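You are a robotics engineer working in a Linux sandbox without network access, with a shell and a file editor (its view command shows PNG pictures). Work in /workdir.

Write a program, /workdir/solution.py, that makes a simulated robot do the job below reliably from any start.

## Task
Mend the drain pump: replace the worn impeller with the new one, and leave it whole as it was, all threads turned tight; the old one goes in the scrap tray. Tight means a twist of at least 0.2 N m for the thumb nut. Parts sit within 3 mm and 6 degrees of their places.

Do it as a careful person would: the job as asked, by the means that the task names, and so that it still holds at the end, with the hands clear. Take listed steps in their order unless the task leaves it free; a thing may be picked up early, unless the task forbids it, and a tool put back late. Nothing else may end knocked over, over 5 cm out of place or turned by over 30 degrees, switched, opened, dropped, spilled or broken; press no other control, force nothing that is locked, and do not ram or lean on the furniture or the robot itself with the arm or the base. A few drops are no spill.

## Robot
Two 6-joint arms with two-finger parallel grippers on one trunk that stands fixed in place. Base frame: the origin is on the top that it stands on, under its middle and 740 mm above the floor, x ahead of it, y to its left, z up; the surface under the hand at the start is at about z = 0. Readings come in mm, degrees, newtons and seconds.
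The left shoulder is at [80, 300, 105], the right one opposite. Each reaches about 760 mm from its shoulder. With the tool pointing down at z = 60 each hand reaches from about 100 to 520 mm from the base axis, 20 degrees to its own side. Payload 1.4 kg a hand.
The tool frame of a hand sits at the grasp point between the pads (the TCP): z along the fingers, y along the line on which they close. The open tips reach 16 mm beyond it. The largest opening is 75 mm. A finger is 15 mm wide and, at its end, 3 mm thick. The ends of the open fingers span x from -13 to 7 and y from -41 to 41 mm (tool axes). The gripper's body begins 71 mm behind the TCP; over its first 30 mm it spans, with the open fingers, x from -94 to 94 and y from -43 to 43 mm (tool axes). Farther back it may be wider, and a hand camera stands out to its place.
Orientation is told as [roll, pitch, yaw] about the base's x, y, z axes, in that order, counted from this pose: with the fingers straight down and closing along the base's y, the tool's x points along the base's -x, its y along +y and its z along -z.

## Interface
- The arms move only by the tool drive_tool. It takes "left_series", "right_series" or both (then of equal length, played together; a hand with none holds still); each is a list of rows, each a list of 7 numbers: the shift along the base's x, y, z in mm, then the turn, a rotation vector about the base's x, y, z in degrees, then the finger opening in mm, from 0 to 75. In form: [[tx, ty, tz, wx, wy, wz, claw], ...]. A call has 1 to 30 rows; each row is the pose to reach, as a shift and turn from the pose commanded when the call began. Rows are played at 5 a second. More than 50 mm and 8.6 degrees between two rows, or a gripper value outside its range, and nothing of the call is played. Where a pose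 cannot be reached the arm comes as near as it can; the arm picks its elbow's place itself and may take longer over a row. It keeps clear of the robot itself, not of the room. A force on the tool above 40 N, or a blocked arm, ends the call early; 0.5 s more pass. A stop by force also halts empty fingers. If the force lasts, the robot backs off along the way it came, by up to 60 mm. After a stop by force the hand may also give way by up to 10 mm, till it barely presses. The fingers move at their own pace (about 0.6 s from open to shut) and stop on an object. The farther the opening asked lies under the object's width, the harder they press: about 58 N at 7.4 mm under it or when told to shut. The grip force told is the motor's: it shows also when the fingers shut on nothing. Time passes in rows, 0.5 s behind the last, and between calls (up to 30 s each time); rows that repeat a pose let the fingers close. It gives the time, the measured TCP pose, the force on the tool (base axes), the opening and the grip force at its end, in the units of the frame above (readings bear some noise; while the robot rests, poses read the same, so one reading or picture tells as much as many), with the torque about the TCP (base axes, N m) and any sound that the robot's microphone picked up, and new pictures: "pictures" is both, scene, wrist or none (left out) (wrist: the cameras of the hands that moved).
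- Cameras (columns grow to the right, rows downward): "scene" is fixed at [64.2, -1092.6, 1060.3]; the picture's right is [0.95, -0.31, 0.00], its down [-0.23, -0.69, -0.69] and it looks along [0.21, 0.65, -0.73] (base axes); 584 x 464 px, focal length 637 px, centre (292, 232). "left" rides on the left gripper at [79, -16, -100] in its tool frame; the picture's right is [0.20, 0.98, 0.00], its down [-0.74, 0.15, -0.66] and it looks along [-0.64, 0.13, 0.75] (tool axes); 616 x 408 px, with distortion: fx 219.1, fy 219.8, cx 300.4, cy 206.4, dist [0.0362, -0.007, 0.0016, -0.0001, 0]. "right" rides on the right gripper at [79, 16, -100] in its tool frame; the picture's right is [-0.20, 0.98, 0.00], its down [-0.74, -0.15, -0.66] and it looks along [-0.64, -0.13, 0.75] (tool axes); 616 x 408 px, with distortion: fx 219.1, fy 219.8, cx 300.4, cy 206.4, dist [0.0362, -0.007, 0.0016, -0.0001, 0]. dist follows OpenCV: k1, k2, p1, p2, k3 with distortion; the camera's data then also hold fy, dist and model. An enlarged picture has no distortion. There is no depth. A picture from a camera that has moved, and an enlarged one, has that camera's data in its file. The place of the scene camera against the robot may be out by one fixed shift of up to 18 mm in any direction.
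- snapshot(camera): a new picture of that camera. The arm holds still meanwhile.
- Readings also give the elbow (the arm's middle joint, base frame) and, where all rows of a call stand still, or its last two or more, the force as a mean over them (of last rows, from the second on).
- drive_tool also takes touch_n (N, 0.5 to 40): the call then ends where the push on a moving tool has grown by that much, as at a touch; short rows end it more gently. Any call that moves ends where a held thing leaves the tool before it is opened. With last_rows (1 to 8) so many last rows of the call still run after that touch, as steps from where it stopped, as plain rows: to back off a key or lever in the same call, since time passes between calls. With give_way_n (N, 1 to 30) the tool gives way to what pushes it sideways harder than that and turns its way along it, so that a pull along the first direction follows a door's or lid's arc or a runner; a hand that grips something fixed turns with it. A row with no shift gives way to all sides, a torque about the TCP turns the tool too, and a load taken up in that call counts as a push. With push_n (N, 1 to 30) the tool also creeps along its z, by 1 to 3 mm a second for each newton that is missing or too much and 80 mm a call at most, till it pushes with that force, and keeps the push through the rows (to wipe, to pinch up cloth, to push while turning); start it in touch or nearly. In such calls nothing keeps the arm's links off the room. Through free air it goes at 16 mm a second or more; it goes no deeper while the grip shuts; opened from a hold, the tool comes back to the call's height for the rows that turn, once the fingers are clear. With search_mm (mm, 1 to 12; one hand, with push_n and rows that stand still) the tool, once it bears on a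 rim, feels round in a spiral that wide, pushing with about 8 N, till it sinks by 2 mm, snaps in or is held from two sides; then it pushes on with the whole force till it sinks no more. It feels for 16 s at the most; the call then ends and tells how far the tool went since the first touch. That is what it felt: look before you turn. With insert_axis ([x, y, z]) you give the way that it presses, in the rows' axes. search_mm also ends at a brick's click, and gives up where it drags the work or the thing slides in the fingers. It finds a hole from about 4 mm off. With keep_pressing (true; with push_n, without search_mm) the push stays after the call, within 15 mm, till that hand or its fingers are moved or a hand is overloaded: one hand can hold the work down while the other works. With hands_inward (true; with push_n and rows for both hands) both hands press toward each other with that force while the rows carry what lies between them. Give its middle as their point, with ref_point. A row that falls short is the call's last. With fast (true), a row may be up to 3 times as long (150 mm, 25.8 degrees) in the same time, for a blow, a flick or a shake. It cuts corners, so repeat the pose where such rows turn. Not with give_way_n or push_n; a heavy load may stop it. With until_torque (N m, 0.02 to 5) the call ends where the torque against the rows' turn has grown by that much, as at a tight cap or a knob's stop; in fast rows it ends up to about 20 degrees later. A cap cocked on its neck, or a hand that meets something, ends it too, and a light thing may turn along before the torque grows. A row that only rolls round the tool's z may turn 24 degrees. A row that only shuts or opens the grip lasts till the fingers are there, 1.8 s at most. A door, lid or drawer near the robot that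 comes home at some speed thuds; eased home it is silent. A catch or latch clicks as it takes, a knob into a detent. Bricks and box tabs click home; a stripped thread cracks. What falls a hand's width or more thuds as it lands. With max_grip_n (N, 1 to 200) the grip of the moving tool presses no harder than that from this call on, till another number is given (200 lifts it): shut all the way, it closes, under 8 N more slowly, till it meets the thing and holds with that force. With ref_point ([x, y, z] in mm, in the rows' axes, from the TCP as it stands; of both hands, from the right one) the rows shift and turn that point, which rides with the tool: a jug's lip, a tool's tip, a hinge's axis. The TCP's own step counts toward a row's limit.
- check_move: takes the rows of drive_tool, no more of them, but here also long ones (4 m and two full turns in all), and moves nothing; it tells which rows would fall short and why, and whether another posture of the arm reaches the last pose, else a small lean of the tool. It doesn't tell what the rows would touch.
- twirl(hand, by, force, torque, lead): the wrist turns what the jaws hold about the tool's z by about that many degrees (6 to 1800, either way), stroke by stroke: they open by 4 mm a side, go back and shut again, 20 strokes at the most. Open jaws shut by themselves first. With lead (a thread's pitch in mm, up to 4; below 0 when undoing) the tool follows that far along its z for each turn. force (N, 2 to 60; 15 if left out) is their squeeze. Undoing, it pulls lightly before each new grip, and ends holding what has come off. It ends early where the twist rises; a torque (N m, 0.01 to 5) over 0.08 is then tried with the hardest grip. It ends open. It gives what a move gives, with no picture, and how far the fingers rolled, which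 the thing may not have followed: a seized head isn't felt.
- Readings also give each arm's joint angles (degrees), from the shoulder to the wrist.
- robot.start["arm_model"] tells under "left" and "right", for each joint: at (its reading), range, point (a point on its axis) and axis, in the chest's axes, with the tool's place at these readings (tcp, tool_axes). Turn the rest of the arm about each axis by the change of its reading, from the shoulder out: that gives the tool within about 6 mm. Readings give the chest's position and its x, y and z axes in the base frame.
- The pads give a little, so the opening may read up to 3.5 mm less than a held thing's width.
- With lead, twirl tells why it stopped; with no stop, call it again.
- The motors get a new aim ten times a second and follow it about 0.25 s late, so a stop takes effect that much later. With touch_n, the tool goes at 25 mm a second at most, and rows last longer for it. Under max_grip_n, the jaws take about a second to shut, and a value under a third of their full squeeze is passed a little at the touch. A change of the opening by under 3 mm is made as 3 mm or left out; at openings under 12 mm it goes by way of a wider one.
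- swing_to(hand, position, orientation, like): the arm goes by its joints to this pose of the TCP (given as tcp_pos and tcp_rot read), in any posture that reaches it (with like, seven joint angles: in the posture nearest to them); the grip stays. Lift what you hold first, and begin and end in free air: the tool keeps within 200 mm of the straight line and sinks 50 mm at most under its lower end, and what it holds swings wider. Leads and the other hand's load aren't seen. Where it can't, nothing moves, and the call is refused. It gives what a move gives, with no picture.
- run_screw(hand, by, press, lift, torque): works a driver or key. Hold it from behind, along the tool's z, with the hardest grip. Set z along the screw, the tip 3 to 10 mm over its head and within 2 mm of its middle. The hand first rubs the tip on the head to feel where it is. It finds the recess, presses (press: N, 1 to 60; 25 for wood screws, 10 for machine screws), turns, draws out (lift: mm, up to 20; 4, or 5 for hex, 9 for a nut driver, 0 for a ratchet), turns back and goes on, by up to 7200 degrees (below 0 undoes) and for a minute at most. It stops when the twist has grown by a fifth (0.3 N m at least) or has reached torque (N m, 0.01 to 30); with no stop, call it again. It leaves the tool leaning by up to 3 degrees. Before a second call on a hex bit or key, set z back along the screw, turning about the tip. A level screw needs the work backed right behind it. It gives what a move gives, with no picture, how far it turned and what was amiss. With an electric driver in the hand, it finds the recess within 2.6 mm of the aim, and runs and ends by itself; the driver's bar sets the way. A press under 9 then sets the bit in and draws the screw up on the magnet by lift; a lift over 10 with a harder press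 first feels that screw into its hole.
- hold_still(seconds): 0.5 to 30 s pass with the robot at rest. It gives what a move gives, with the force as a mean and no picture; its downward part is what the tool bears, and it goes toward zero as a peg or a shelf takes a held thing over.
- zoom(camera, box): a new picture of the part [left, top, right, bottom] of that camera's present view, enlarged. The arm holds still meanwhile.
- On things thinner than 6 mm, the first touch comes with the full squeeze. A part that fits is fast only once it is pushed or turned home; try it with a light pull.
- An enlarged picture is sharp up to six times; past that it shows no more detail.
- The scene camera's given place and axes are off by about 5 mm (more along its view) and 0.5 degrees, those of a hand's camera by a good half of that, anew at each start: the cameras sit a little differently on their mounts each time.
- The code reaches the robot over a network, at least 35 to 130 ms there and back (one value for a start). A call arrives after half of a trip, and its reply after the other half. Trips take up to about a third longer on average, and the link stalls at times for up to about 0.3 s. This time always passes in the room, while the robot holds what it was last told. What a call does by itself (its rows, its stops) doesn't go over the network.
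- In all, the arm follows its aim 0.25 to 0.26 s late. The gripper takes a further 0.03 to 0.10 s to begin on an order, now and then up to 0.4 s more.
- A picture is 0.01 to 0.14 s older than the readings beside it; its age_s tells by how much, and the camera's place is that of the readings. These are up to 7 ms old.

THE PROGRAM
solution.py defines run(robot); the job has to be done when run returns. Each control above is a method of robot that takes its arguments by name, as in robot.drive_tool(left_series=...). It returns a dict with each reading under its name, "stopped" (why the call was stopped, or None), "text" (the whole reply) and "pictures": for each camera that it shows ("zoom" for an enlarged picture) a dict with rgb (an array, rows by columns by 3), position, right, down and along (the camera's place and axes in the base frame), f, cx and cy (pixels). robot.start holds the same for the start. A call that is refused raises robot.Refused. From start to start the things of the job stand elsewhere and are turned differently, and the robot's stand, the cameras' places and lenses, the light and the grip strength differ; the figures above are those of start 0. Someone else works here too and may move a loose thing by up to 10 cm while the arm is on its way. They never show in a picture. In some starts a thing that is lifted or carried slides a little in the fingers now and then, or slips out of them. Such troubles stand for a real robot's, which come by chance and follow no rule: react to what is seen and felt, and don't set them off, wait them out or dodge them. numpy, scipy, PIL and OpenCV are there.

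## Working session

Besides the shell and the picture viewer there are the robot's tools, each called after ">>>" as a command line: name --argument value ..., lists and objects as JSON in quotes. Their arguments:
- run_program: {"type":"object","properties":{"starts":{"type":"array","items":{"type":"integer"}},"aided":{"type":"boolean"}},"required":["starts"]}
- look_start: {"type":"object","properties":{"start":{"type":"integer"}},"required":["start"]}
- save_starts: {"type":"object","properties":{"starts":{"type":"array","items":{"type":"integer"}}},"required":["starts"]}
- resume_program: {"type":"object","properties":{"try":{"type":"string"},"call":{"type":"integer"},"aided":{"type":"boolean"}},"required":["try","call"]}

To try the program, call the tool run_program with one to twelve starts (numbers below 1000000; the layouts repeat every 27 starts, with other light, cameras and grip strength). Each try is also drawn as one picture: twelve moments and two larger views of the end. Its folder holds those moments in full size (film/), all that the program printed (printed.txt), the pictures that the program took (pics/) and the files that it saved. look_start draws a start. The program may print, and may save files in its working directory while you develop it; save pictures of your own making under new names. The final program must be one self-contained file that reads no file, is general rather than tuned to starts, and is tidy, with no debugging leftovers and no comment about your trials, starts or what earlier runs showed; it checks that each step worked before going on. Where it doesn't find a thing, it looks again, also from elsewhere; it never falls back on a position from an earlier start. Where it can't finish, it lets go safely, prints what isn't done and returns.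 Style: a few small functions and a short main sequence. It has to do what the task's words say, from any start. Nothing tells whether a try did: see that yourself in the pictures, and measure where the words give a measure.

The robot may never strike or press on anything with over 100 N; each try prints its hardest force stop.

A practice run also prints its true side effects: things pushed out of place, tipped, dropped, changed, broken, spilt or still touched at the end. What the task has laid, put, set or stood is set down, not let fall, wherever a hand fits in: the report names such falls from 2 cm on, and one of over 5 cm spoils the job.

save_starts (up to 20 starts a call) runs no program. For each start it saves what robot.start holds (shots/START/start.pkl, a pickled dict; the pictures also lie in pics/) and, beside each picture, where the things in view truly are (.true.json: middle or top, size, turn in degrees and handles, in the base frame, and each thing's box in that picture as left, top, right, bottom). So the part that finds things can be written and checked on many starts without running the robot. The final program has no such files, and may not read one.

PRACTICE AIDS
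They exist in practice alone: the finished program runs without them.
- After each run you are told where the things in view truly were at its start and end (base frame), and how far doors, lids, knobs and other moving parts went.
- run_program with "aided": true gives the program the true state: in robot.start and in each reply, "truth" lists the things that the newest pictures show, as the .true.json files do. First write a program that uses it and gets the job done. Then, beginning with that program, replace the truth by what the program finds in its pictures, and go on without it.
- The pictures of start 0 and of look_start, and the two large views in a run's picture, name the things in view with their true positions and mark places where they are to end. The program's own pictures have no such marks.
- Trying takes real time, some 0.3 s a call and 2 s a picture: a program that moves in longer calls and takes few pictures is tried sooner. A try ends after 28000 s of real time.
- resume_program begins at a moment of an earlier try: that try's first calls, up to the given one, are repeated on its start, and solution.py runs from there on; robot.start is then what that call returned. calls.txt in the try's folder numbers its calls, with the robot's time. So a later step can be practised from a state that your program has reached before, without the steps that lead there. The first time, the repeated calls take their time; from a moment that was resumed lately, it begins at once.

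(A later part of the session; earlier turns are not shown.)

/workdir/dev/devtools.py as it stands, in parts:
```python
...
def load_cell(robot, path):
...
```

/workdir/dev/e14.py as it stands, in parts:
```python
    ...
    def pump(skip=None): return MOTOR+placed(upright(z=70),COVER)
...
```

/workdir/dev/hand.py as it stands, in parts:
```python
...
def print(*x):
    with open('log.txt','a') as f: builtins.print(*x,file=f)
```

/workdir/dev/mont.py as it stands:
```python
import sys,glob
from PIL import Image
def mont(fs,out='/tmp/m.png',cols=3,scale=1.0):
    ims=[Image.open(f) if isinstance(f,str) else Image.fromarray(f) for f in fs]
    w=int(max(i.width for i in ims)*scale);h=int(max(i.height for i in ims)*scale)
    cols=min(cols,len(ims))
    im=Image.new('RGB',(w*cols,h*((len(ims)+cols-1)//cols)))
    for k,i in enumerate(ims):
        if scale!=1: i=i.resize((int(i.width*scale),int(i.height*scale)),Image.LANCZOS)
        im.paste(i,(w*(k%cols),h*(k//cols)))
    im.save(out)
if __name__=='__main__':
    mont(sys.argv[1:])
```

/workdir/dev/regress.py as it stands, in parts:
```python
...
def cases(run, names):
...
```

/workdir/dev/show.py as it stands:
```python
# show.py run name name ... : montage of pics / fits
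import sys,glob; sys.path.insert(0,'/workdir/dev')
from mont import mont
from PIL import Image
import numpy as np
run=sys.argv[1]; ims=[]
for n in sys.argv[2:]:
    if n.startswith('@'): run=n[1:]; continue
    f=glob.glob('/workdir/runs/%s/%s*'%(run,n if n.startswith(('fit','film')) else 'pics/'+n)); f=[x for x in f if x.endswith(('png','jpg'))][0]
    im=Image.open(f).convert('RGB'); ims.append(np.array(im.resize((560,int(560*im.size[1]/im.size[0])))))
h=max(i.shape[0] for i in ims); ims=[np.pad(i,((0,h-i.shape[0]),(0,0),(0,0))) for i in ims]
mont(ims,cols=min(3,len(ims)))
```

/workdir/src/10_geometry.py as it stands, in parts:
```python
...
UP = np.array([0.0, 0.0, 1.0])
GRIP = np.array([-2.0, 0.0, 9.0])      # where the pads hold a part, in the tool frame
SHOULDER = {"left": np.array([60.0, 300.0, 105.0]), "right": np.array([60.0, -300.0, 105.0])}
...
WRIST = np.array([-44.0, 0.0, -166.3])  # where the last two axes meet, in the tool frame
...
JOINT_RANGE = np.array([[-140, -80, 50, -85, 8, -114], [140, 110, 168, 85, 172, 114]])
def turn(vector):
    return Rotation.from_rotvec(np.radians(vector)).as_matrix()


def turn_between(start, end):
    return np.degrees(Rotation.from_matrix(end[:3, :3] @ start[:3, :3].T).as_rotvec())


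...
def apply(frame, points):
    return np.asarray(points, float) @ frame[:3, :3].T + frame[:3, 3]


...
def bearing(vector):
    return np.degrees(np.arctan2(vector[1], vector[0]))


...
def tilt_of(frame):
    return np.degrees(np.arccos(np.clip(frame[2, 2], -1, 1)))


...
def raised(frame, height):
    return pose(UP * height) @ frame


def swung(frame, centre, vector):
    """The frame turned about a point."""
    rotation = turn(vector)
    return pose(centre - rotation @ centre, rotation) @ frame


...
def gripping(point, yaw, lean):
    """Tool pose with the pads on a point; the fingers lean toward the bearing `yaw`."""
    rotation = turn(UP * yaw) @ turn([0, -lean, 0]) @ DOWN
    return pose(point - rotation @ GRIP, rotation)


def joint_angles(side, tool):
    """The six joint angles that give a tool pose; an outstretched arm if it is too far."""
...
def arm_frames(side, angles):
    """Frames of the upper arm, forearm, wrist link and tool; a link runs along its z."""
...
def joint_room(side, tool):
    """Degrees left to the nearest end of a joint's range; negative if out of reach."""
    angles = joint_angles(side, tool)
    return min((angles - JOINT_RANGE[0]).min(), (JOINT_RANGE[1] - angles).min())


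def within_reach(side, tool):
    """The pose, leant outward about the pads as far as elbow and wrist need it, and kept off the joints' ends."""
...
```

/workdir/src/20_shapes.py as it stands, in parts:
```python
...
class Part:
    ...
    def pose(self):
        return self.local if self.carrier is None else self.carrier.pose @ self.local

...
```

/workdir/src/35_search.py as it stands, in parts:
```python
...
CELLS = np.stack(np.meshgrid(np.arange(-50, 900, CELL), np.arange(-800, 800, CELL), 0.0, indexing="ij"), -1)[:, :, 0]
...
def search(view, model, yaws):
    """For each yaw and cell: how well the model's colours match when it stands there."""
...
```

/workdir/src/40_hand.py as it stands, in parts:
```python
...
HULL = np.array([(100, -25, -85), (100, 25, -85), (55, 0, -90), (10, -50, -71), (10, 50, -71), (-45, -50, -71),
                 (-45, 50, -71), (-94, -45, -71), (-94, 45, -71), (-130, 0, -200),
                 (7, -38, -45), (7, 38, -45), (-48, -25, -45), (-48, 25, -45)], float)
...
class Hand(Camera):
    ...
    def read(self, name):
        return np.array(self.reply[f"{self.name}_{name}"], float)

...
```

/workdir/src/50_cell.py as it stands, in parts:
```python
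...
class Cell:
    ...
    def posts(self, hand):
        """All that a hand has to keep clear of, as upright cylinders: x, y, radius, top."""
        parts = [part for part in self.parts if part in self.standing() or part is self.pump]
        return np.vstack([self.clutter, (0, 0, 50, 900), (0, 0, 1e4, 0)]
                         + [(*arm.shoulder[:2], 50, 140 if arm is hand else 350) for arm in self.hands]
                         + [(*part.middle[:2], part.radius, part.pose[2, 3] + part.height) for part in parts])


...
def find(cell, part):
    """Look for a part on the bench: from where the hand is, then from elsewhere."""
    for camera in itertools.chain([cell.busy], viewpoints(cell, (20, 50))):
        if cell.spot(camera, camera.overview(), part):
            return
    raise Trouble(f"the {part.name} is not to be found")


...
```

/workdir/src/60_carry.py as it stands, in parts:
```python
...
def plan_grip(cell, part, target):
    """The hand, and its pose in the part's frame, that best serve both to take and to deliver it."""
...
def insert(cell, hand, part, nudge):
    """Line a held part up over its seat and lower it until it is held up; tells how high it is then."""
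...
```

```bash
cd /workdir && python3 dev/show.py 041_start144 fit012 fit013 fit017 @040_start144 fit012 fit013 fit014; grep -n -m3 strokes runs/040_start144/log.txt; sed -n '/STEP mount new impeller call 289/,$p' runs/041_start79/log.txt | cut -c1-250 | head -90
```

```text
40: strokes [33, 'right', 10, 14, 214]
141: strokes [50, 'right', 15, 100, 230]
264: strokes [33, 'right', 10, 9, 209]
STEP mount new impeller call 289 821
 plan new impeller 35.94 right
 travel right level 130 [ 176.1 -463.7   66.4] [-56.8 -16.7 129.1  60.   81.9  51.1]
    . 290 523.5 r 30 [ 178.5 -463.1   76.4] lag [ 1.3 -2.9  1.5] F [ 1.  -0.8  2.3] T [4 3 5] gap 33.8 0.1  
   see 89 new impeller 0.04 [ 155.  -462.4   14.5] [-0.9  0.5 47.3] (143, -380, 12, -52, 0)
TROUBLE the new impeller is not where it should be
    . 292 525.2 r 1 [ 177.9 -461.9   74.7] lag [ 0.7 -1.7 -0.2] F [-1.1 -0.6  1. ] T [ 2 -3  5] gap 45.8 0.0  
    . 293 526.0 r 1 [ 179.  -461.7  122.4] lag [ 1.8 -1.5  2.5] F [-0.7 -1.  -2.2] T [-3 -6  6] gap 45.8 0.1 True 
    . 294 526.9 r 0 [ 178.3 -461.1  121.2] lag [ 1.1 -0.9  1.3] F [-0.7  0.2  0.1] T [ 5  6 -9] gap 45.8 0.1 sync 
   candidate [ 140. -420.    0.] 0.79
   spot 90 new impeller 0.58 [ 136.1 -418.6   -4.6] [-2.1 -1.6  5.7] (143, -380, 12, -52, 0)
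   candidate [ 245. -610.    0.] 0.47
   spot 91 new impeller 0.14 [ 244.7 -608.4   -1. ] [-0.3  0.3 17.3] (143, -380, 12, -52, 0)
   candidate [  60. -405.    0.] 0.43
   spot 92 new impeller 0.14 [  61.7 -398.4   -1.7] [-0.1 -0.1 28.5] (143, -380, 12, -52, 0)
 travel right level 90 [ 139.5 -494.4  200. ] [-67.8 -15.1  97.6  82.6  90.   -0. ]
    . 299 531.0 r 12 [ 138.2 -489.2  206.9] lag [ 0.3  1.2 -1.3] F [ 0.4  1.2 -1.9] T [ 1  2 -3] gap 45.8 0.0  
   candidate [ 515. -495.    0.] 0.61
   spot 93 new impeller 0.18 [ 519.1 -495.4    3.1] [ 0.4  0.2 44.1] (143, -380, 12, -52, 0)
   candidate [ 540. -550.    0.] 0.6
   spot 94 new impeller 0.11 [ 541.4 -553.     2. ] [-0.  -0.1 -1.2] (143, -380, 12, -52, 0)
   candidate [ 255. -610.    0.] 0.47
   spot 95 new impeller 0.12 [ 258.1 -610.1   -1. ] [ 0.2 -0.1 30. ] (143, -380, 12, -52, 0)
 travel right level 90 [ 257.3 -228.2  200. ] [ 20.  -15.1  97.6  82.6  90.   -0. ]
    . 304 536.0 r 17 [ 252.7 -228.1  206.4] lag [-0.6  1.5 -1.8] F [-1.3 -1.5 -0.5] T [-1  3 -7] gap 45.8 0.1  
   candidate [ 615. -170.    0.] 0.68
   spot 96 new impeller 0.32 [ 621.7 -181.6    6.6] [ 0.3  0.6 50.9] (143, -380, 12, -52, 0)
   candidate [620. -95.   0.] 0.68
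   spot 97 new impeller 0.18 [ 626.5 -104.9    5.1] [ 0.  -0.1 44.3] (143, -380, 12, -52, 0)
   candidate [ 595. -480.    0.] 0.64
   spot 98 new impeller 0.22 [ 605.7 -472.3   12.3] [ 0.3 -0.  12.1] (143, -380, 12, -52, 0)
 travel right level 90 [ 195.  -139.1  200. ] [ 50.  -15.1  97.6  82.6  90.    0. ]
    . 309 539.6 r 10 [ 195.8 -138.8  210.3] lag [3.6 3.6 2.1] F [1.8 0.5 1.1] T [ 0  0 -5] gap 45.8 0.1  
   candidate [610. -70.   0.] 0.74
   spot 99 new impeller 0.2 [617.  -70.5   5.4] [ 1.1  0.5 30.3] (143, -380, 12, -52, 0)
   candidate [ 595. -130.    0.] 0.7
   spot 100 new impeller 0.19 [ 601.6 -131.6   11.6] [-0.2 -0.  44.6] (143, -380, 12, -52, 0)
   candidate [ 600. -190.    0.] 0.56
   spot 101 new impeller 0.21 [ 604.  -185.8    5.8] [ 0.   0.  28.9] (143, -380, 12, -52, 0)
 travel right level 90 [ 139.5 -494.4  200. ] [-67.8 -15.1  97.6  82.6  90.   -0. ]
    . 314 545.6 r 22 [ 142.2 -490.8  207.1] lag [ 4.3 -0.4 -1.1] F [ 0.2 -0.9  0.3] T [-1  3  6] gap 45.8 0.1  
    . 315 547.6 r 7 [ 157.9 -530.6  370.8] lag [ 2.9  1.6 -0.4] F [-1.6 -1.1  2.7] T [ 5 -4  1] gap 45.8 0.1 True 
    . 316 549.6 l 7 [266.4 298.9 206.6] lag [ 0.7  2.  -1.6] F [0.2 0.2 2. ] T [-3 -7 -3] gap 74.9 0.0 True 
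 travel left level 210 [270.  296.8 200. ] [ -0.9 -15.1  97.6  82.6  90.   -0. ]
    . 317 551.8 l 7 [265.7 299.5 208.5] lag [-0.   2.6  0.3] F [2.5 0.7 2.8] T [-3 10  0] gap 74.9 0.0  
   candidate [ 520. -120.    0.] 0.8
   spot 102 new impeller 0.19 [ 525.1 -122.     9.4] [ 0.3 -0.1 45.5] (143, -380, 12, -52, 0)
   candidate [640. -80.   0.] 0.69
   spot 103 new impeller 0.08 [647.4 -76.1   7.9] [-0.1  0.2 45.6] (143, -380, 12, -52, 0)
   candidate [580. -80.   0.] 0.62
   spot 104 new impeller 0.1 [568.1 -96.2   9.4] [-0.   0.  45.3] (143, -380, 12, -52, 0)
 travel left level 210 [257.3 228.2 200. ] [-20.  -15.1  97.6  82.6  90.    0. ]
    . 322 554.9 l 7 [253.3 231.8 207.9] lag [-0.   2.2 -0.3] F [ 2.4 -2.   4.2] T [ 3 12  3] gap 74.9 0.0  
   candidate [ 525. -135.    0.] 0.76
   spot 105 new impeller 0.28 [ 528.2 -140.8   13.6] [ 0.5  0.1 42.4] (143, -380, 12, -52, 0)
   candidate [ 520. -210.    0.] 0.69
   spot 106 new impeller 0.17 [ 536.8 -205.7   17.4] [-0.3  0.4 12.1] (143, -380, 12, -52, 0)
   candidate [ 530. -270.    0.] 0.65
   spot 107 new impeller 0.21 [ 537.1 -266.9    5.3] [-0.  -0.  30.2] (143, -380, 12, -52, 0)
 travel left level 210 [195.  139.1 200. ] [-50.  -15.1  97.6  82.6  90.   -0. ]
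    . 327 558.9 l 11 [193.4 143.6 206.6] lag [ 1.2  1.2 -1.6] F [ 3.  -0.5  2.6] T [ 5  8 -4] gap 74.9 0.1  
   candidate [ 550. -150.    0.] 0.78
   spot 108 new impeller 0.3 [ 558.8 -139.8    1.8] [-0.1  0.3 14.8] (143, -380, 12, -52, 0)
   candidate [ 140. -400.    0.] 0.71
   spot 109 new impeller 0.69 [ 143.7 -405.2    1.8] [ 1.4 -2.2  6.9] (143, -380, 12, -52, 0)
STEP mount new impeller call 330 869
 plan new impeller 353.93 right
 travel left level 210 [270.  296.8 200. ] [ -0.9 -15.1  97.6  82.6  90.   -0. ]
    . 331 563.5 l 12 [265.3 299.4 208.7] lag [-0.4  2.5  0.5] F [ 3.5 -1.6  3.2] T [5 8 1] gap 74.9 0.2  
    . 332 565.5 l 7 [307.8 300.7 369.1] lag [-3.   4.5 -2.1] F [ 0.3 -0.4  1.6] T [1 4 0] gap 74.9 0.0 True 
    . 333 567.7 r 7 [ 136.5 -492.4  206.4] lag [-1.4 -2.  -1.8] F [ 0.9  0.9 -1.2] T [-5  4  0] gap 45.8 0.0 True 
 travel right level 210 [ 143.  -405.9   65.8] [-15.7 -34.5 143.2  76.2  50.5  99.5]
    . 334 574.5 r 30 [ 199.3 -371.   135. ] lag [53.6 28.1 63.6] F [1.1 0.4 1.4] T [ 5  7 -8] gap 33.8 0.0  
TROUBLE the right arm stopped (row 24 steps farther than a row can; nothing moved)
    . 335 576.0 r 1 [ 201.2 -371.5  134.4] lag [ 1.9 -0.5 -0.6] F [-1.2 -0.4 -0.4] T [ 0  3 -4] gap 45.8 0.0  
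    . 336 576.9 r 0 [ 201.1 -371.2  134.3] lag [-0.1  0.3 -0.1] F [-0.4  0.4  0.1] T [0 0 1] gap 45.8 0.1 sync 
STEP mount new impeller call 336 881
 plan new impeller 345.93 right
 travel right level 210 [ 143.  -405.9   65.8] [-15.7 -34.5 143.2  76.2  50.5  99.5]
TROUBLE the right arm stopped (row 11 steps farther than a row can; nothing moved)
    . 337 579.2 r 1 [ 202.3 -372.3  134.4] lag [ 1.2 -1.1  0.1] F [-0.5 -0.6 -1. ] T [ 3  3 -3] gap 57.7 0.0  
    . 338 580.2 r 0 [ 202.3 -372.1  134.1] lag [ 0.   0.2 -0.3] F [ 0.3  0.4 -0.4] T [-5  2  2] gap 57.7 0.1 sync 
STEP mount new impeller call 338 884
 plan new impeller 345.93 right
 travel right level 210 [ 143.  -405.9   65.8] [-15.7 -34.5 143.2  76.2  50.5  99.5]
TROUBLE the right arm stopped (row 11 steps farther than a row can; nothing moved)
    . 339 582.5 r 1 [ 203.5 -372.9  134.3] lag [ 1.2 -0.8  0.2] F [-2.   0.3 -1.4] T [ 4 -1 -2] gap 69.7 0.1  
    . 340 583.5 r 0 [ 203.3 -372.5  134.3] lag [-0.2  0.4  0. ] F [ 0.2  0.8 -0.3] T [ 4 -1  0] gap 69.7 0.0 sync 
STEP mount new impeller call 340 888
 plan new impeller 345.93 right
```

View /tmp/m.png

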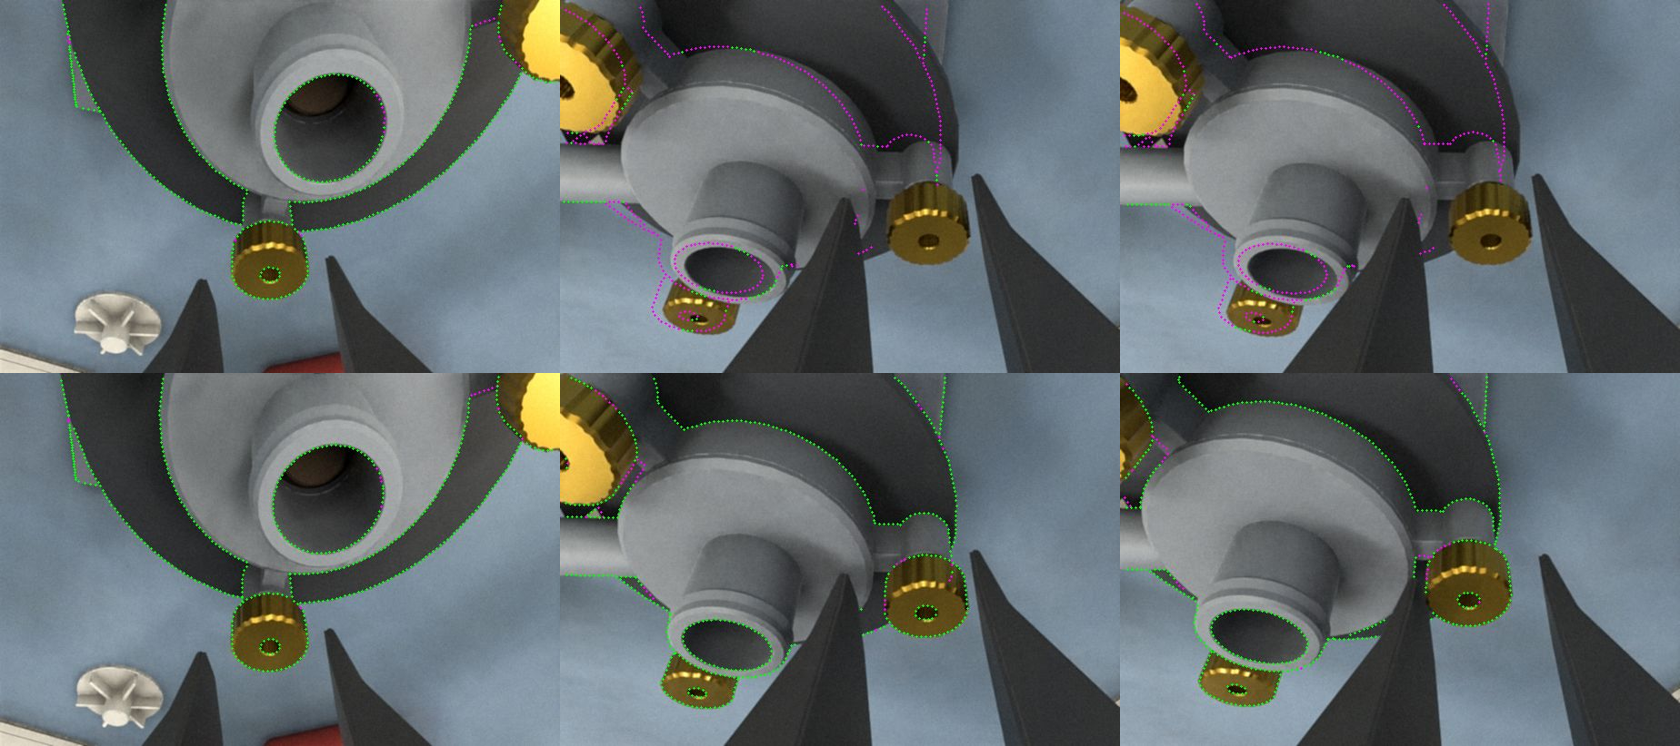

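```bash
cd /workdir && ls runs/041_start79/cell*; cat > /tmp/t2.py <<'E'
exec(open('/workdir/dev/lib.py').read())
def draw_map(cell, hand, dots=(), path='/tmp/m2.png'):
    im=np.full((680,1120,3),255,np.uint8); P=lambda p:(int(560-p[1]*.7),int(620-p[0]*.7))
    for p in CELLS[cell.bare]: cv2.circle(im,P(p),2,(200,215,235),-1)
    for c in cell.clutter: cv2.circle(im,P(c),4,(int(c[3]*.94),0,int(255-c[3]*.94)),-1)
    for c in cell.posts(hand)[len(cell.clutter):]:
        if c[2]<1000: cv2.circle(im,P(c),int(c[2]*.7),(0,0,0),1)
    for d in dots: cv2.circle(im,P(d),3,(0,160,0),-1)
    Image.fromarray(im).save(path)
cell=load_cell(None,'/workdir/runs/041_start79/cell0330.pkl')
hand,grip=plan_grip(cell,cell.new,cell.pump.pose@cell.new.seat)
g=cell.new.pose@grip
print(tilt_of(g), bearing(g[:3,2]))
for h in range(0,200,15):
    t=raised(g,h); w=within_reach(hand.name,t)
    print(h,joint_angles(hand.name,t),joint_angles(hand.name,w),norm(turn_between(t,w)).round(1), (apply(t,WRIST)-hand.shoulder))
draw_map(cell,hand,list(apply(g,HULL)))
E
python3 /tmp/t2.py; grep -n 'plan new' runs/03*_start79/log.txt runs/040_start79/log.txt; python3 - <<'E'
import sys; sys.path.insert(0,'/workdir/dev')
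from mont import mont
from PIL import Image
import numpy as np,glob
a=Image.open('/tmp/m2.png'); f=sorted(glob.glob('/workdir/runs/041_start79/film/*'))[-1]
b=Image.open(f).convert('RGB'); b=b.resize((int(680*b.size[0]/b.size[1]),680))
im=Image.new('RGB',(a.size[0]+b.size[0],680)); im.paste(a,(0,0)); im.paste(b,(a.size[0],0)); im.save('/tmp/m.png')
E
```

```text
runs/041_start79/cell0040.pkl
runs/041_start79/cell0043.pkl
runs/041_start79/cell0106.pkl
runs/041_start79/cell0164.pkl
runs/041_start79/cell0234.pkl
runs/041_start79/cell0263.pkl
runs/041_start79/cell0289.pkl
runs/041_start79/cell0330.pkl
runs/041_start79/cell0336.pkl
runs/041_start79/cell0338.pkl
runs/041_start79/cell0340.pkl
runs/041_start79/cell0343.pkl
runs/041_start79/cell0346.pkl
runs/041_start79/cell0348.pkl
runs/041_start79/cell0350.pkl
runs/041_start79/cell0352.pkl
 plan new impeller 353.93 right
runs/037_start79/log.txt:447: plan new impeller 35.05 rightTraceback (most recent call last):
  File "/tmp/t2.py", line 11, in <module>
    hand,grip=plan_grip(cell,cell.new,cell.pump.pose@cell.new.seat)
              ~~~~~~~~~^^^^^^^^^^^^^^^^^^^^^^^^^^^^^^^^^^^^^^^^^^^^
  File "/workdir/src/60_carry.py", line 51, in plan_grip
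    raise (cell.pump if part.carrier is cell.pump else part).missing()
Trouble: the new impeller is not where it should be
grep: runs/040_start79/log.txt: No such file or directory
```

View /tmp/m.png

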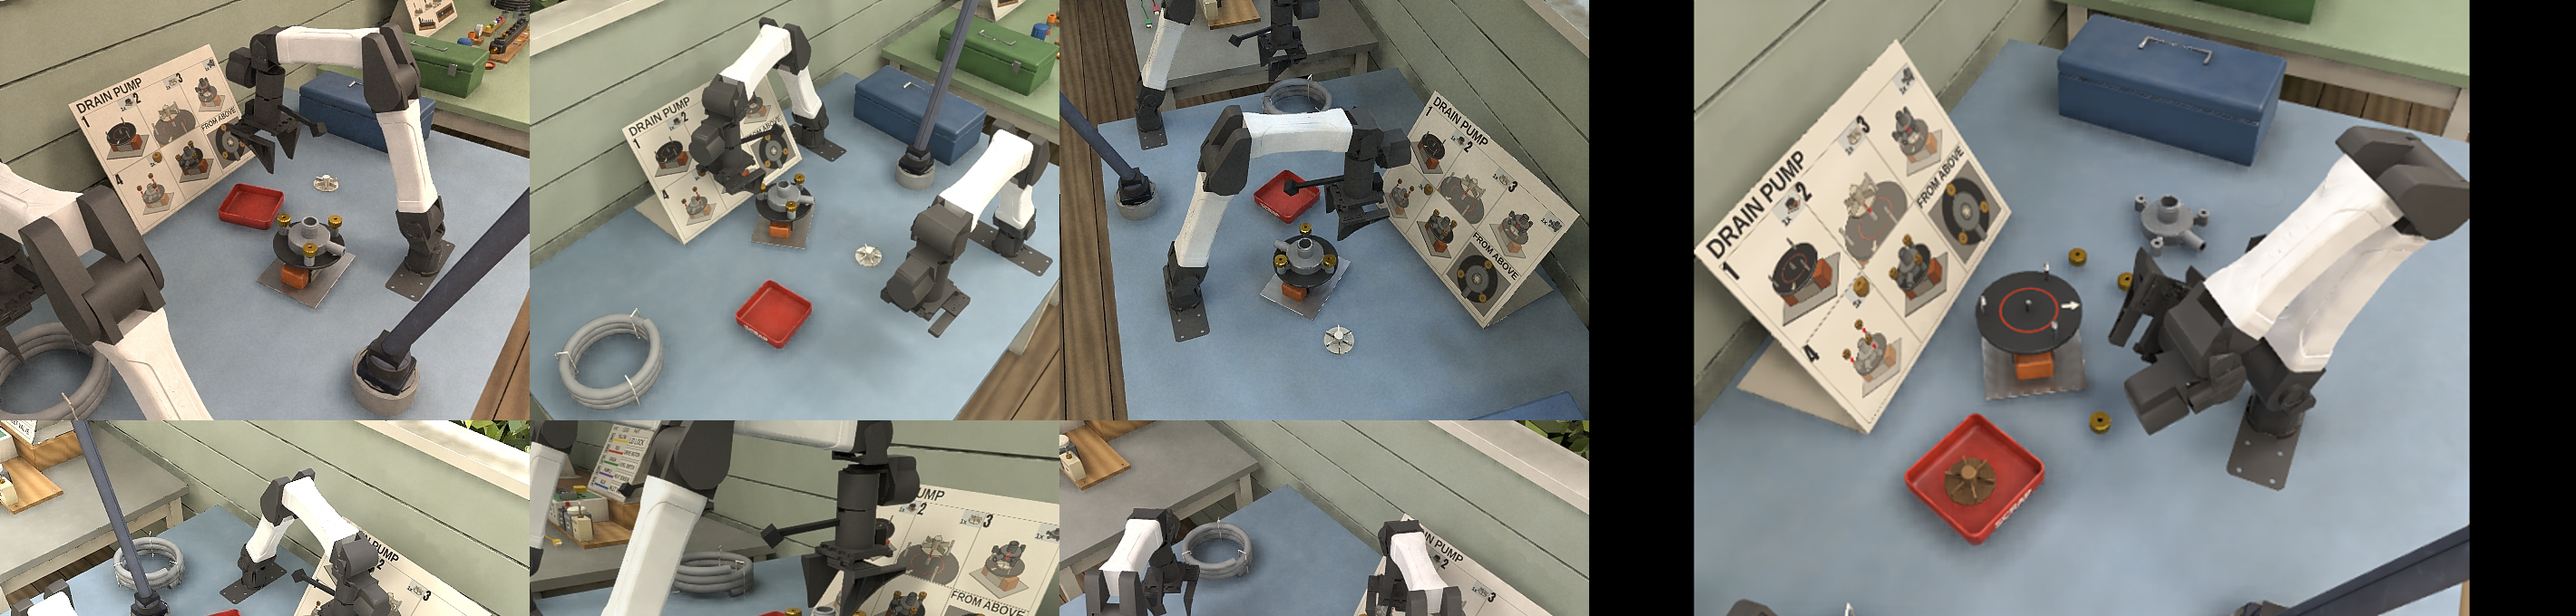

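```bash
cd /workdir && sed -i 's/^hand,grip=plan_grip/cell.effort_limit=1e5\nhand,grip=plan_grip/' /tmp/t2.py && python3 /tmp/t2.py && cp /tmp/m2.png /tmp/m.png
```

```text
 plan new impeller 353.93 right
140.30111338095378 -111.6019293271719
0 [-15.7 -32.3 151.9  65.2  50.5  99.5] [-15.7 -32.3 151.9  65.2  50.5  99.5] 0.0 [111.  -31.3  80.5]
15 [-15.7 -33.4 148.9  69.4  50.5  99.5] [-15.7 -33.4 148.9  69.4  50.5  99.5] 0.0 [111.  -31.3  95.5]
30 [-15.7 -34.2 145.7  73.3  50.5  99.5] [-15.7 -34.2 145.7  73.3  50.5  99.5] 0.0 [111.  -31.3 110.5]
45 [-15.7 -34.6 142.5  77.   50.5  99.5] [-15.7 -34.6 142.5  77.   50.5  99.5] 0.0 [111.  -31.3 125.5]
60 [-15.7 -34.8 139.2  80.5  50.5  99.5] [-15.7 -34.8 139.2  80.5  50.5  99.5] 0.0 [111.  -31.3 140.5]
75 [-15.7 -34.7 135.7  83.8  50.5  99.5] [-15.7 -34.7 135.7  83.8  50.5  99.5] 0.0 [111.  -31.3 155.5]
90 [-15.7 -34.4 132.2  87.1  50.5  99.5] [  58.6   -7.6  161.8   85.    54.5 -114. ] 72.0 [111.  -31.3 170.5]
105 [-15.7 -33.9 128.6  90.2  50.5  99.5] [  58.6  -12.   160.    85.    54.5 -114. ] 73.0 [111.  -31.3 185.5]
120 [-15.7 -33.3 124.8  93.3  50.5  99.5] [  58.6  -15.8  157.9   85.    54.5 -114. ] 74.3 [111.  -31.3 200.5]
135 [-15.7 -32.5 121.   96.3  50.5  99.5] [  58.6  -18.9  155.7   85.    54.5 -114. ] 75.8 [111.  -31.3 215.5]
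150 [-15.7 -31.5 117.   99.3  50.5  99.5] [  58.6  -21.5  153.3   85.    54.5 -114. ] 77.5 [111.  -31.3 230.5]
165 [-15.7 -30.4 112.9 102.3  50.5  99.5] [  58.6  -23.6  150.6   85.    54.5 -114. ] 79.3 [111.  -31.3 245.5]
180 [-15.7 -29.1 108.7 105.3  50.5  99.5] [  58.6  -25.3  147.9   85.    54.5 -114. ] 81.2 [111.  -31.3 260.5]
195 [-15.7 -27.7 104.2 108.3  50.5  99.5] [  58.6  -26.6  145.    85.    54.5 -114. ] 83.1 [111.  -31.3 275.5]
```

View /tmp/m.png

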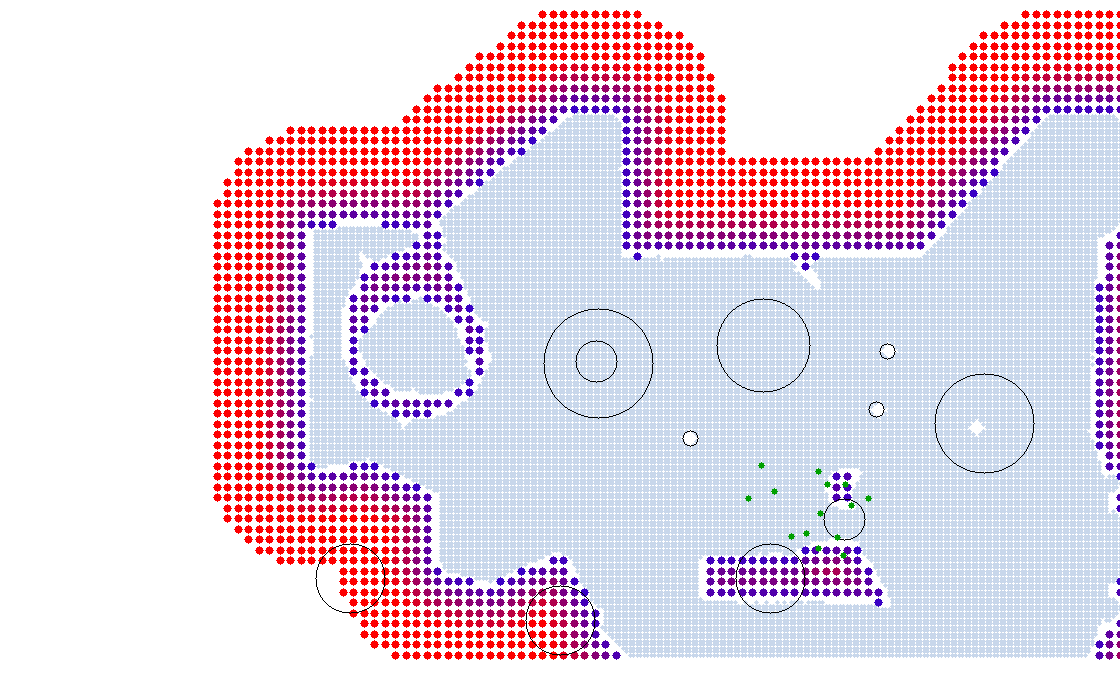

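```bash
cd /workdir && python3 - <<'E'
import glob,re
for f in sorted(glob.glob('runs/0[2-4]*_*/log.txt')):
    L=open(f).read().split('\n'); step=''
    for i,l in enumerate(L):
        if l.startswith('STEP'): step=l
        if l.startswith('  !!') and 'held thing left' in l:
            m=re.match(r'  !! (\d+) ([\d.]+) (\w) (\d+) \[(.*?)\]',l)
            prev=[x for x in L[:i] if x.startswith('    .')][-1]
            force=prev.split('gap')[1].split()[:2]
            nxt=next((x for x in L[i:] if x.startswith('   spot') and float(re.search(r'[a-z] ([\d.]+) \[',x)[1])>.64),'')
            print(f[5:-8],step[5:22],m[5].split(),'row',re.search(r'row (\d+)',l)[1],'/',m[4],'gap,F',force,'thud' in l,'->',nxt[nxt.find('('):] if nxt else '')
E
sed -n '/STEP park thumb nut call 133/,/STEP park cover/p' runs/041_start147/log.txt | grep -vE '^    \.|see' | cut -c1-200 | tail -22; grep -E 'stroke ' runs/041_start147/log.txt | awk '{print $0}' | grep -o '\[([-0-9, ]*)\]' | uniq | tr '\n' ' ' | cut -c1-1500
```

```text
025_start19 park thumb nut ca ['283.8', '-148.9', '142.9'] row 5 / 5 gap,F ['24.8', '31.5'] False -> 
025_start5 park thumb nut ca ['429.3', '-357.', '116.1'] row 9 / 22 gap,F ['37.7', '0.2'] False -> 
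025_start5 park thumb nut ca ['428.', '-356.2', '113.1'] row 9 / 22 gap,F ['38.0', '0.0'] False -> 
025_start5 park thumb nut ca ['423.6', '-354.5', '112.3'] row 9 / 22 gap,F ['38.0', '0.2'] False -> 
025_start5 park thumb nut ca ['427.5', '-371.4', '115.'] row 7 / 20 gap,F ['37.7', '0.1'] False -> 
028_start5 park thumb nut ca ['390.9', '-313.6', '176.8'] row 5 / 15 gap,F ['24.6', '15.4'] False -> (277, -363, 9, -67, 0)
031_start32 drop thumb nut ca ['360.8', '-464.8', '97.9'] row 4 / 18 gap,F ['25.2', '54.5'] False ->  
031_start32 drop thumb nut ca ['348.4', '-460.5', '37.2'] row 1 / 1 gap,F ['41.8', '0.1'] False -> (489, -509, 13, -54, 90)
032_start8 park thumb nut ca ['311.5', '-343.5', '119.3'] row 7 / 12 gap,F ['24.9', '24.3'] False -> (344, -122, 14, -88, 0)
033_start68 park thumb nut ca ['408.1', '-357.3', '176.3'] row 4 / 25 gap,F ['25.0', '15.8'] False ->  
033_start68 mount thumb nut c ['366.3', '-260.2', '111.5'] row 2 / 2 gap,F ['24.4', '12.3'] False ->  
033_start68 mount thumb nut c ['368.4', '-260.9', '112.1'] row 2 / 2 gap,F ['24.7', '13.1'] False ->  
033_start68 mount thumb nut c ['368.1', '-260.8', '111.3'] row 2 / 2 gap,F ['24.7', '13.5'] False ->  
033_start68 mount thumb nut c ['324.1', '-352.9', '111.6'] row 2 / 2 gap,F ['24.4', '11.7'] False -> 
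033_start76 park thumb nut ca ['262.8', '-440.1', '71.8'] row 29 / 29 gap,F ['25.0', '25.1'] False -> (319, -444, 9, 19, 180)
040_start140 park thumb nut ca ['423.2', '-440.2', '179.1'] row 12 / 19 gap,F ['25.4', '22.2'] True -> (439, -406, 13, -4, 159)
040_start144 park thumb nut ca ['287.7', '-238.9', '47.6'] row 4 / 7 gap,F ['24.8', '24.6'] False ->  
041_start140 park thumb nut ca ['343.1', '-230.1', '180.1'] row 9 / 15 gap,F ['24.8', '54.0'] True -> (419, -237, 15, 141, 180)
041_start140 mount thumb nut c ['230.9', '-87.2', '171.8'] row 7 / 20 gap,F ['24.8', '32.7'] True -> (101, -61, 9, -25, 180)
041_start147 park thumb nut ca ['168.', '71.2', '74.5'] row 8 / 8 gap,F ['24.9', '52.6'] False -> (199, 112, 9, 150, 180)
041_start147 mount thumb nut c ['307.4', '126.2', '42.4'] row 5 / 7 gap,F ['24.9', '32.2'] False -> (323, 155, 13, -31, 90)
041_start164 park thumb nut ca ['287.5', '-267.2', '42.9'] row 5 / 7 gap,F ['24.8', '55.8'] False -> (287, -271, 9, -157, 0)
041_start5 park thumb nut ca ['484.9', '-371.5', '173.5'] row 4 / 19 gap,F ['24.9', '54.8'] False -> (462, -736, 13, -110, 90)
041_start68 park thumb nut ca ['255.5', '-523.7', '43.2'] row 5 / 7 gap,F ['24.2', '50.8'] False -> (256, -526, 9, 76, 0)
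  stroke 0.12 [ 0.9 -3.4 -1.1] 0.03 [(231, -93, 51, -69, 0)] (223, -148, 99, -69, 0) 656
  stroke 0.15 [ 0.   1.4 -0.4] 0.07 [(231, -93, 51, -69, 0)] (223, -148, 99, -69, 0) 659
  stroke 0.51 [-0.3 -1.3  0.6] 0.05 [(231, -93, 51, -69, 0)] (223, -148, 99, 77, 0) 671
  stroke 0.95 [-0.8 -0.5  1.4] 0.05 [(231, -93, 51, -69, 0)] (223, -148, 100, -125, 0) 680
  stroke 1.41 [-0.8 -0.2 -0.5] 0.11 [(231, -93, 51, -69, 0)] (223, -148, 100, 35, 0) 689
  stroke 1.83 [ 0.9  1.  -0.1] 0.07 [(231, -93, 51, -69, 0)] (223, -148, 101, -165, 0) 699
  stroke 2.31 [ 0.4 -1.3 -0.3] 0.09 [(231, -93, 51, -69, 0)] (223, -148, 101, -7, 0) 708
  stroke 2.7 [ 0.8  0.8 -0. ] 0.06 [(231, -93, 51, -69, 0)] (223, -148, 102, 153, 0) 715
  stroke 3.19 [ 0.8 -0.8  0.9] 0.06 [(231, -93, 51, -69, 0)] (223, -148, 102, -47, 0) 722
  stroke 3.55 [-1.3  0.6 -0.4] 0.05 [(231, -93, 51, -68, 0)] (223, -149, 102, 109, 0) 729
  stroke 4.05 [ 0.7  0.1 -0.2] 0.09 [(231, -93, 51, -68, 0)] (223, -149, 103, -93, 0) 736
  stroke 4.47 [-0.3  0.1  0.7] 0.09 [(231, -93, 51, -68, 0)] (223, -149, 103, 67, 0) 743
  lift 0.7
  stroke 4.91 [ 0.3 -0.4 -0.1] 0.08 [(231, -93, 51, -68, 0)] (223, -149, 104, -133, 0) 758
  lift 0.3
  stroke 5.35 [0.8 0.2 0.2] 0.04 [(231, -93, 51, -68, 0)] (223, -149, 104, 26, 0) 771
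  lift 0.2
  stroke 5.78 [-0.5  0.3 -0.6] 0.09 [(231, -93, 51, -68, 0)] (223, -149, 105, -173, 0) 784
  lift 4.4
 travel right level 160 [ 292.4 -266.4   65.1] [  8.7  -8.4 123.2  54.4  91.9 -10.7]
  covered 0 57 57
STEP park cover call 261 818
[(240, -88, 51, -55, 0)] [(241, -88, 51, -55, 0)] [(234, -94, 51, -66, 0)] [(233, -95, 51, -67, 0)] [(232, -94, 51, -67, 0)] [(232, -94, 51, -68, 0)] [(231, -93, 51, -68, 0)] [(231, -93, 51, -69, 0)] [(231, -93, 51, -68, 0)] [(232, -93, 51, -68, 0)] [(232, -92, 51, -68, 0)] [(232, -93, 51, -68, 0)] [(232, -93, 51, -69, 0)] [(231, -94, 51, -69, 0)] 
```

```bash
cd /workdir && sed -n '/STEP park thumb nut call 114/,/STEP park cover/p' runs/041_start147/log.txt | cut -c1-200 | head -75
```

```text
STEP park thumb nut call 114 383
 strokes [40, 'left', 10, -88, 62]
 travel right level 90 [ 270.  -296.7  200. ] [  0.9 -15.1  97.6  82.6  90.   -0. ]
    . 115 199.1 r 13 [ 267.4 -297.6  207.7] lag [ 1.7 -0.8 -0.5] F [2.4 0.5 0.9] T [ 1 -6  3] gap 41.4 0.0  
    . 116 201.2 r 7 [ 310.8 -298.1  372. ] lag [-0.  -2.   0.8] F [-0.1 -1.9  3.9] T [-3  9  2] gap 41.4 0.0 True 
    . 117 203.2 l 7 [266.4 299.8 206.9] lag [ 0.7  3.  -1.3] F [0.1 0.1 2.1] T [-1 -5 -8] gap 75.0 0.1 True 
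 travel left level 170 [198.  -85.1 157.3] [-67.7  31.1  54.7  81.8  84.7  -3.4]
    . 118 207.4 l 17 [195.6 -82.1 167.9] lag [-1.6 -0.9  2.2] F [ 1.2 -4.1  4.1] T [ 9  3 -4] gap 38.1 0.0  
   see 41 pump 0.93 [ 226.8 -104.4    6.5] [ -3.5  -1.6 -54.4] (241, -88, 51, -55, 0)
   see 41 thumb nut 0.89 [178.8 -75.8  96.4] [  3.9  -0.3 155.5] (190, -64, 99, -55, 0)
  miss [-17.1  10.8 -35.2] 3.49 [0. 0. 0. 0. 0. 0.]
    . 120 211.4 l 7 [178.2 -71.1 134.2] lag [-0.   0.3  1.5] F [-0.2 -0.7  0.9] T [ 2 13  2] gap 38.1 0.1  
   see 42 pump 0.88 [ 229.4 -101.5    6.3] [ -3.6  -1.4 -54.2] (241, -88, 51, -55, 0)
   see 42 thumb nut 0.9 [181.4 -73.3  96.3] [  3.9  -0.5 155.8] (190, -64, 99, -55, 0)
  miss [ 2.7  2.2 -1.5] 0.39 [-0.8  1.2  0.6 -0.9  1.6 -0. ]
    . 122 214.0 l 7 [180.  -68.6 130.6] lag [-0.9  0.4 -2.1] F [ 0.2 -4.2  3.2] T [7 8 9] gap 38.1 0.1  
   see 43 pump 0.9 [ 229.7 -101.3    6.8] [ -3.6  -1.4 -54.2] (241, -88, 51, -55, 0)
   see 43 thumb nut 0.88 [181.7 -73.2  96.7] [  4.   -0.5 155.7] (190, -64, 99, -55, 0)
  miss [ 1.2 -0.2  2.6] 0.16 [ 0.4  2.3 -4.3  2.4  0.3  1. ]
    . 124 215.6 l 2 [181.1 -68.6 121.7] lag [0.2 0.4 1.4] F [ 1.4 -6.9  3.3] T [5 4 4] gap 38.1 0.0  
    . 125 218.5 l 10 [186.8 -70.7 119.2] lag [ 1.4 -0.8  1.3] F [-0.9  4.  -1.5] T [ -7  -1 -10] gap 38.1 0.1 True 
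   see 44 pump 0.89 [ 227.5 -100.3    5.8] [ -3.6  -1.8 -54. ] (241, -88, 51, -55, 0)
   see 44 thumb nut 0.85 [179.3 -71.9  95.7] [  4.   -0.2 156. ] (190, -64, 99, -55, 0)
  stroke -0.24 [-4.2  2.2 -2.4] 0.1 [(241, -88, 51, -55, 0)] (190, -64, 99, -55, 0) 408
    . 127 222.2 l 13 [179.8 -60.9 112.8] lag [ 0.9  5.6 -1.9] F [ 1.1 -3.7  2.3] T [ 5 -4 -3] gap 37.8 0.1 True 
   see 45 pump 0.15 [ 226.2 -101.2    8.4] [ -1.9  -0.7 -54.5] (234, -95, 51, -66, 0)
TROUBLE the pump is not where it should be
    . 129 223.8 l 1 [176.7 -56.5 113.1] lag [-2.2 10.  -1.6] F [ 0.6 -1.1  1.9] T [9 5 2] gap 49.8 0.1  
    . 130 224.7 l 1 [179.3 -64.7 159.9] lag [0.4 1.8 0.2] F [-2.5  6.6 -4.2] T [-7  3  3] gap 49.8 0.0  
    . 131 225.6 l 0 [179.  -65.3 160.9] lag [0.1 1.2 1.2] F [-1.4  5.7 -3.3] T [1 0 2] gap 49.8 0.1 sync 
   candidate [ 215. -105.    0.] 0.48
   spot 46 pump 0.86 [ 218.8 -108.9    7. ] [ -3.1  -2.3 -65. ] (234, -94, 51, -66, 0)
STEP park thumb nut call 133 435
 strokes [42, 'left', 10, -108, 92]
 travel left level 170 [176.3 -70.5 154.3] [-71.3  24.6  65.1  77.6  87.    0.8]
    . 134 237.4 l 17 [175.1 -67.2 159.3] lag [-0.4 -0.6 -3.4] F [ 0.4  1.4 -0.8] T [-6  4 -8] gap 37.8 0.0  
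   see 47 pump 0.92 [ 221.7 -108.3    7.6] [ -3.2  -2.  -64.8] (234, -94, 51, -66, 0)
   see 47 thumb nut 0.86 [179.  -71.2  96.7] [  3.7   0.1 145.1] (188, -62, 99, -66, 0)
  miss [  3.6   0.4 -26.1] 0.36 [0. 0. 0. 0. 0. 0.]
    . 136 241.5 l 7 [178.8 -66.1 132.2] lag [ 0.   0.7 -1. ] F [-1.4 -0.3  1. ] T [4 4 6] gap 37.8 0.1  
   see 48 pump 0.89 [ 222.4 -107.9    7. ] [ -3.2  -2.1 -65. ] (234, -94, 51, -66, 0)
   see 48 thumb nut 0.86 [179.7 -70.5  96.2] [  3.9   0.4 145.1] (188, -62, 99, -66, 0)
  miss [0.7 0.1 0.6] 0.28 [-0.5  0.9 -2.8  1.5  0.7 -0.4]
    . 138 243.3 l 3 [179.5 -67.  120.5] lag [ 0.7 -0.2  1.8] F [ 0.3 -3.6  2.3] T [4 8 4] gap 37.8 0.0  
    . 139 245.8 l 8 [184.8 -70.1 118.3] lag [ 0.8 -1.2  0.8] F [-2.4  4.9 -1.8] T [ -3 -11   5] gap 37.8 0.0 True 
   see 49 pump 0.83 [ 219.7 -106.3    6.5] [ -3.4  -2.6 -64.7] (234, -94, 51, -66, 0)
   see 49 thumb nut 0.91 [176.7 -68.5  95.6] [  4.4   0.5 145.2] (188, -62, 99, -66, 0)
  stroke -0.07 [-3.7  3.5 -1.4] -0.05 [(234, -94, 51, -66, 0)] (188, -62, 99, -66, 0) 455
    . 141 249.4 l 12 [177.3 -63.2 115.5] lag [-0.4  0.3 -0.2] F [ 0.7  2.2 -2.1] T [ 2 -4 -9] gap 37.8 0.0 True 
   see 50 pump 0.86 [ 220.1 -106.3    7. ] [ -3.4  -2.6 -64.6] (234, -94, 51, -66, 0)
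   see 50 thumb nut 0.91 [177.1 -68.5  96.1] [  4.2   0.5 145.3] (188, -62, 99, -66, 0)
  stroke -0.13 [ 4.1 -3.4  1.9] 0.09 [(234, -94, 51, -66, 0)] (188, -62, 99, -66, 0) 461
    . 143 252.9 l 12 [180.6 -68.2 118.4] lag [-0.3 -2.4  0.9] F [ 0.7 -0.1  0.6] T [ 8 -3 -2] gap 37.8 0.2 True 
   see 51 pump 0.82 [ 220.2 -106.4    6.4] [ -3.4  -2.6 -64.6] (234, -94, 51, -66, 0)
   see 51 thumb nut 0.91 [177.2 -68.5  95.6] [  4.2   0.5 145.4] (188, -62, 99, -66, 0)
  stroke -0.11 [ 0.8  1.6 -1.5] 0.02 [(234, -94, 51, -66, 0)] (188, -62, 99, -66, 0) 465
    . 145 256.5 l 12 [182.4 -65.6 116.2] lag [ 0.9 -0.8  0.3] F [ 3.5 -3.9  0.9] T [ 7 -3 -6] gap 37.8 0.0 True 
   see 52 pump 0.88 [ 218.9 -106.8    6.8] [ -3.4  -2.7 -66.1] (233, -95, 51, -67, 0)
   see 52 thumb nut 0.92 [176.8 -67.7  95.8] [  4.3   0.6 143.9] (188, -61, 99, -68, 0)
  stroke -0.11 [-1.5 -0.2  0.9] 0.06 [(233, -95, 51, -67, 0)] (188, -61, 99, -68, 0) 469
    . 147 258.3 l 1 [182.5 -67.7 116.1] lag [ 1.  -2.9  0.2] F [ 1.2 -2.4  0.6] T [20 10 -5] gap 24.9 16.5  
    . 148 259.4 l 1 [182.1 -67.  116.1] lag [ 0.6 -2.2  0.2] F [-0.3 -0.4 -0.4] T [-2 -6 -6] gap 37.8 0.1  
    . 149 265.6 l 26 [180.8 -65.2 118.6] lag [ 0.7 -1.1  1.9] F [ 0.6  2.9 -1.4] T [-1  0 -8] gap 37.8 0.1 True 
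   see 53 pump 0.83 [ 218.7 -106.6    6.7] [ -3.3  -2.6 -66.2] (232, -94, 51, -67, 0)
   see 53 thumb nut 0.88 [176.4 -67.5  96.1] [  4.2   0.6 143.7] (188, -60, 100, 130, 0)
  stroke 0.45 [ 0.  -0.4 -1. ] 0.08 [(232, -94, 51, -67, 0)] (188, -60, 100, 130, 0) 488
    . 151 272.5 l 26 [180.  -65.6 118.5] lag [ 0.1 -1.5  1.7] F [ 0.9 -2.   1.8] T [ 7 -4 -7] gap 38.1 0.1 True 
   see 54 pump 0.85 [ 218.8 -106.3    6.5] [ -3.3  -2.6 -66.3] (232, -94, 51, -68, 0)
   see 54 thumb nut 0.91 [176.7 -67.1  96.6] [  4.2   0.6 143.7] (188, -60, 100, -31, 0)
  stroke 0.95 [ 1.   0.4 -0.6] 0.07 [(232, -94, 51, -68, 0)] (188, -60, 100, -31, 0) 502
    . 153 279.3 l 26 [180.2 -63.8 118.7] lag [-0.3 -0.2  1.8] F [ 1.8 -3.4  2.3] T [ 5 -9 -4] gap 38.1 0.0 True 
   see 55 pump 0.86 [ 218.4 -106.4    6.9] [ -3.3  -2.7 -66.4] (232, -94, 51, -68, 0)
   see 55 thumb nut 0.91 [176.5 -66.8  97.5] [  4.3   0.7 143.5] (188, -60, 101, 168, 0)
  stroke 1.49 [ 0.5 -1.3  0. ] 0.04 [(232, -94, 51, -68, 0)] (188, -60, 101, 168, 0) 515
    . 155 286.0 l 26 [180.4 -65.6 119.3] lag [ 0.1 -1.7  1.6] F [ 2.6 -2.6  1.1] T [ 2  4 -9] gap 37.8 0.1 True 
```

```bash
cd /workdir && cat > /tmp/t3.py <<'E'
exec(open('/workdir/dev/lib.py').read())
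def wr_a(side, tool):
    pads = apply(tool, GRIP)
    axis = turn(UP * bearing(pads - SHOULDER[side])) @ (0, -1, 0)
    options = []
    for lean in range(60):
        angles = joint_angles(side, swung(tool, pads, axis * lean))
        excess = abs(angles - angles.clip(*JOINT_RANGE))
        options.append((excess @ W + 0.3 * lean, lean, angles))
        if not excess[2:4].any():
            break
    return arm_frames(side, min(options)[2].clip(*JOINT_RANGE))[-1]
def wr_b(side, tool):
    # lean about the axis of the elbow, so that the arm stays in its plane
    pads = apply(tool, GRIP)
    axis = turn(UP * joint_angles(side, tool)[0]) @ (0, -1, 0)
    options = []
    for lean in range(60):
        angles = joint_angles(side, swung(tool, pads, axis * lean))
        excess = abs(angles - angles.clip(*JOINT_RANGE))[2:4].sum()
        options.append((excess, lean, angles))
        if not excess:
            break
    return arm_frames(side, min(options)[2].clip(*JOINT_RANGE))[-1]
rng=np.random.default_rng(0); cases=[]
while len(cases)<260:
    r=rng.uniform(90,220) if len(cases)%2 else rng.uniform(220,640)
    p=SHOULDER['right']*(1,1,0)+turn(UP*rng.uniform(-80,80))@(r,0,rng.choice([13,22,103]))
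    g=gripping(p,rng.uniform(0,360),rng.choice([10,18,26,34,42]))
    if min(joint_room('right',g),joint_room('right',raised(g,30)))>0: cases.append((r,g))
for name,f,W in (('now',within_reach,0),('a',wr_a,np.array([1,1,2,1,1,.5])),('b',wr_b,0)):
    J=[];D=[]
    for r,g in cases:
        P=[f('right',raised(g,h)) for h in range(30,210-int(g[2,3]),20)]
        J.append(max([norm(turn_between(a,b)) for a,b in zip(P,P[1:])]+[0])); D.append(max([norm(apply(b,GRIP)-apply(a,GRIP)-UP*20) for a,b in zip(P,P[1:])]+[0]))
    J,D=np.array(J),np.array(D); bad=np.argsort(-J)[:8]
    print(name,(J>20).sum(),(D>20).sum(),[(int(cases[i][0]),int(J[i]),int(D[i])) for i in bad])
E
python3 /tmp/t3.py
```

```text
now 29 30 [(201, 117, 48), (175, 114, 70), (179, 111, 57), (175, 106, 58), (162, 105, 51), (180, 102, 45), (183, 100, 39), (159, 99, 105)]
a 0 0 [(98, 18, 17), (179, 11, 14), (201, 10, 10), (175, 10, 15), (104, 10, 9), (175, 10, 11), (162, 9, 6), (102, 9, 1)]
b 2 0 [(92, 21, 9), (90, 20, 13), (98, 18, 9), (93, 18, 13), (111, 17, 8), (113, 12, 2), (116, 12, 0), (104, 12, 8)]
```

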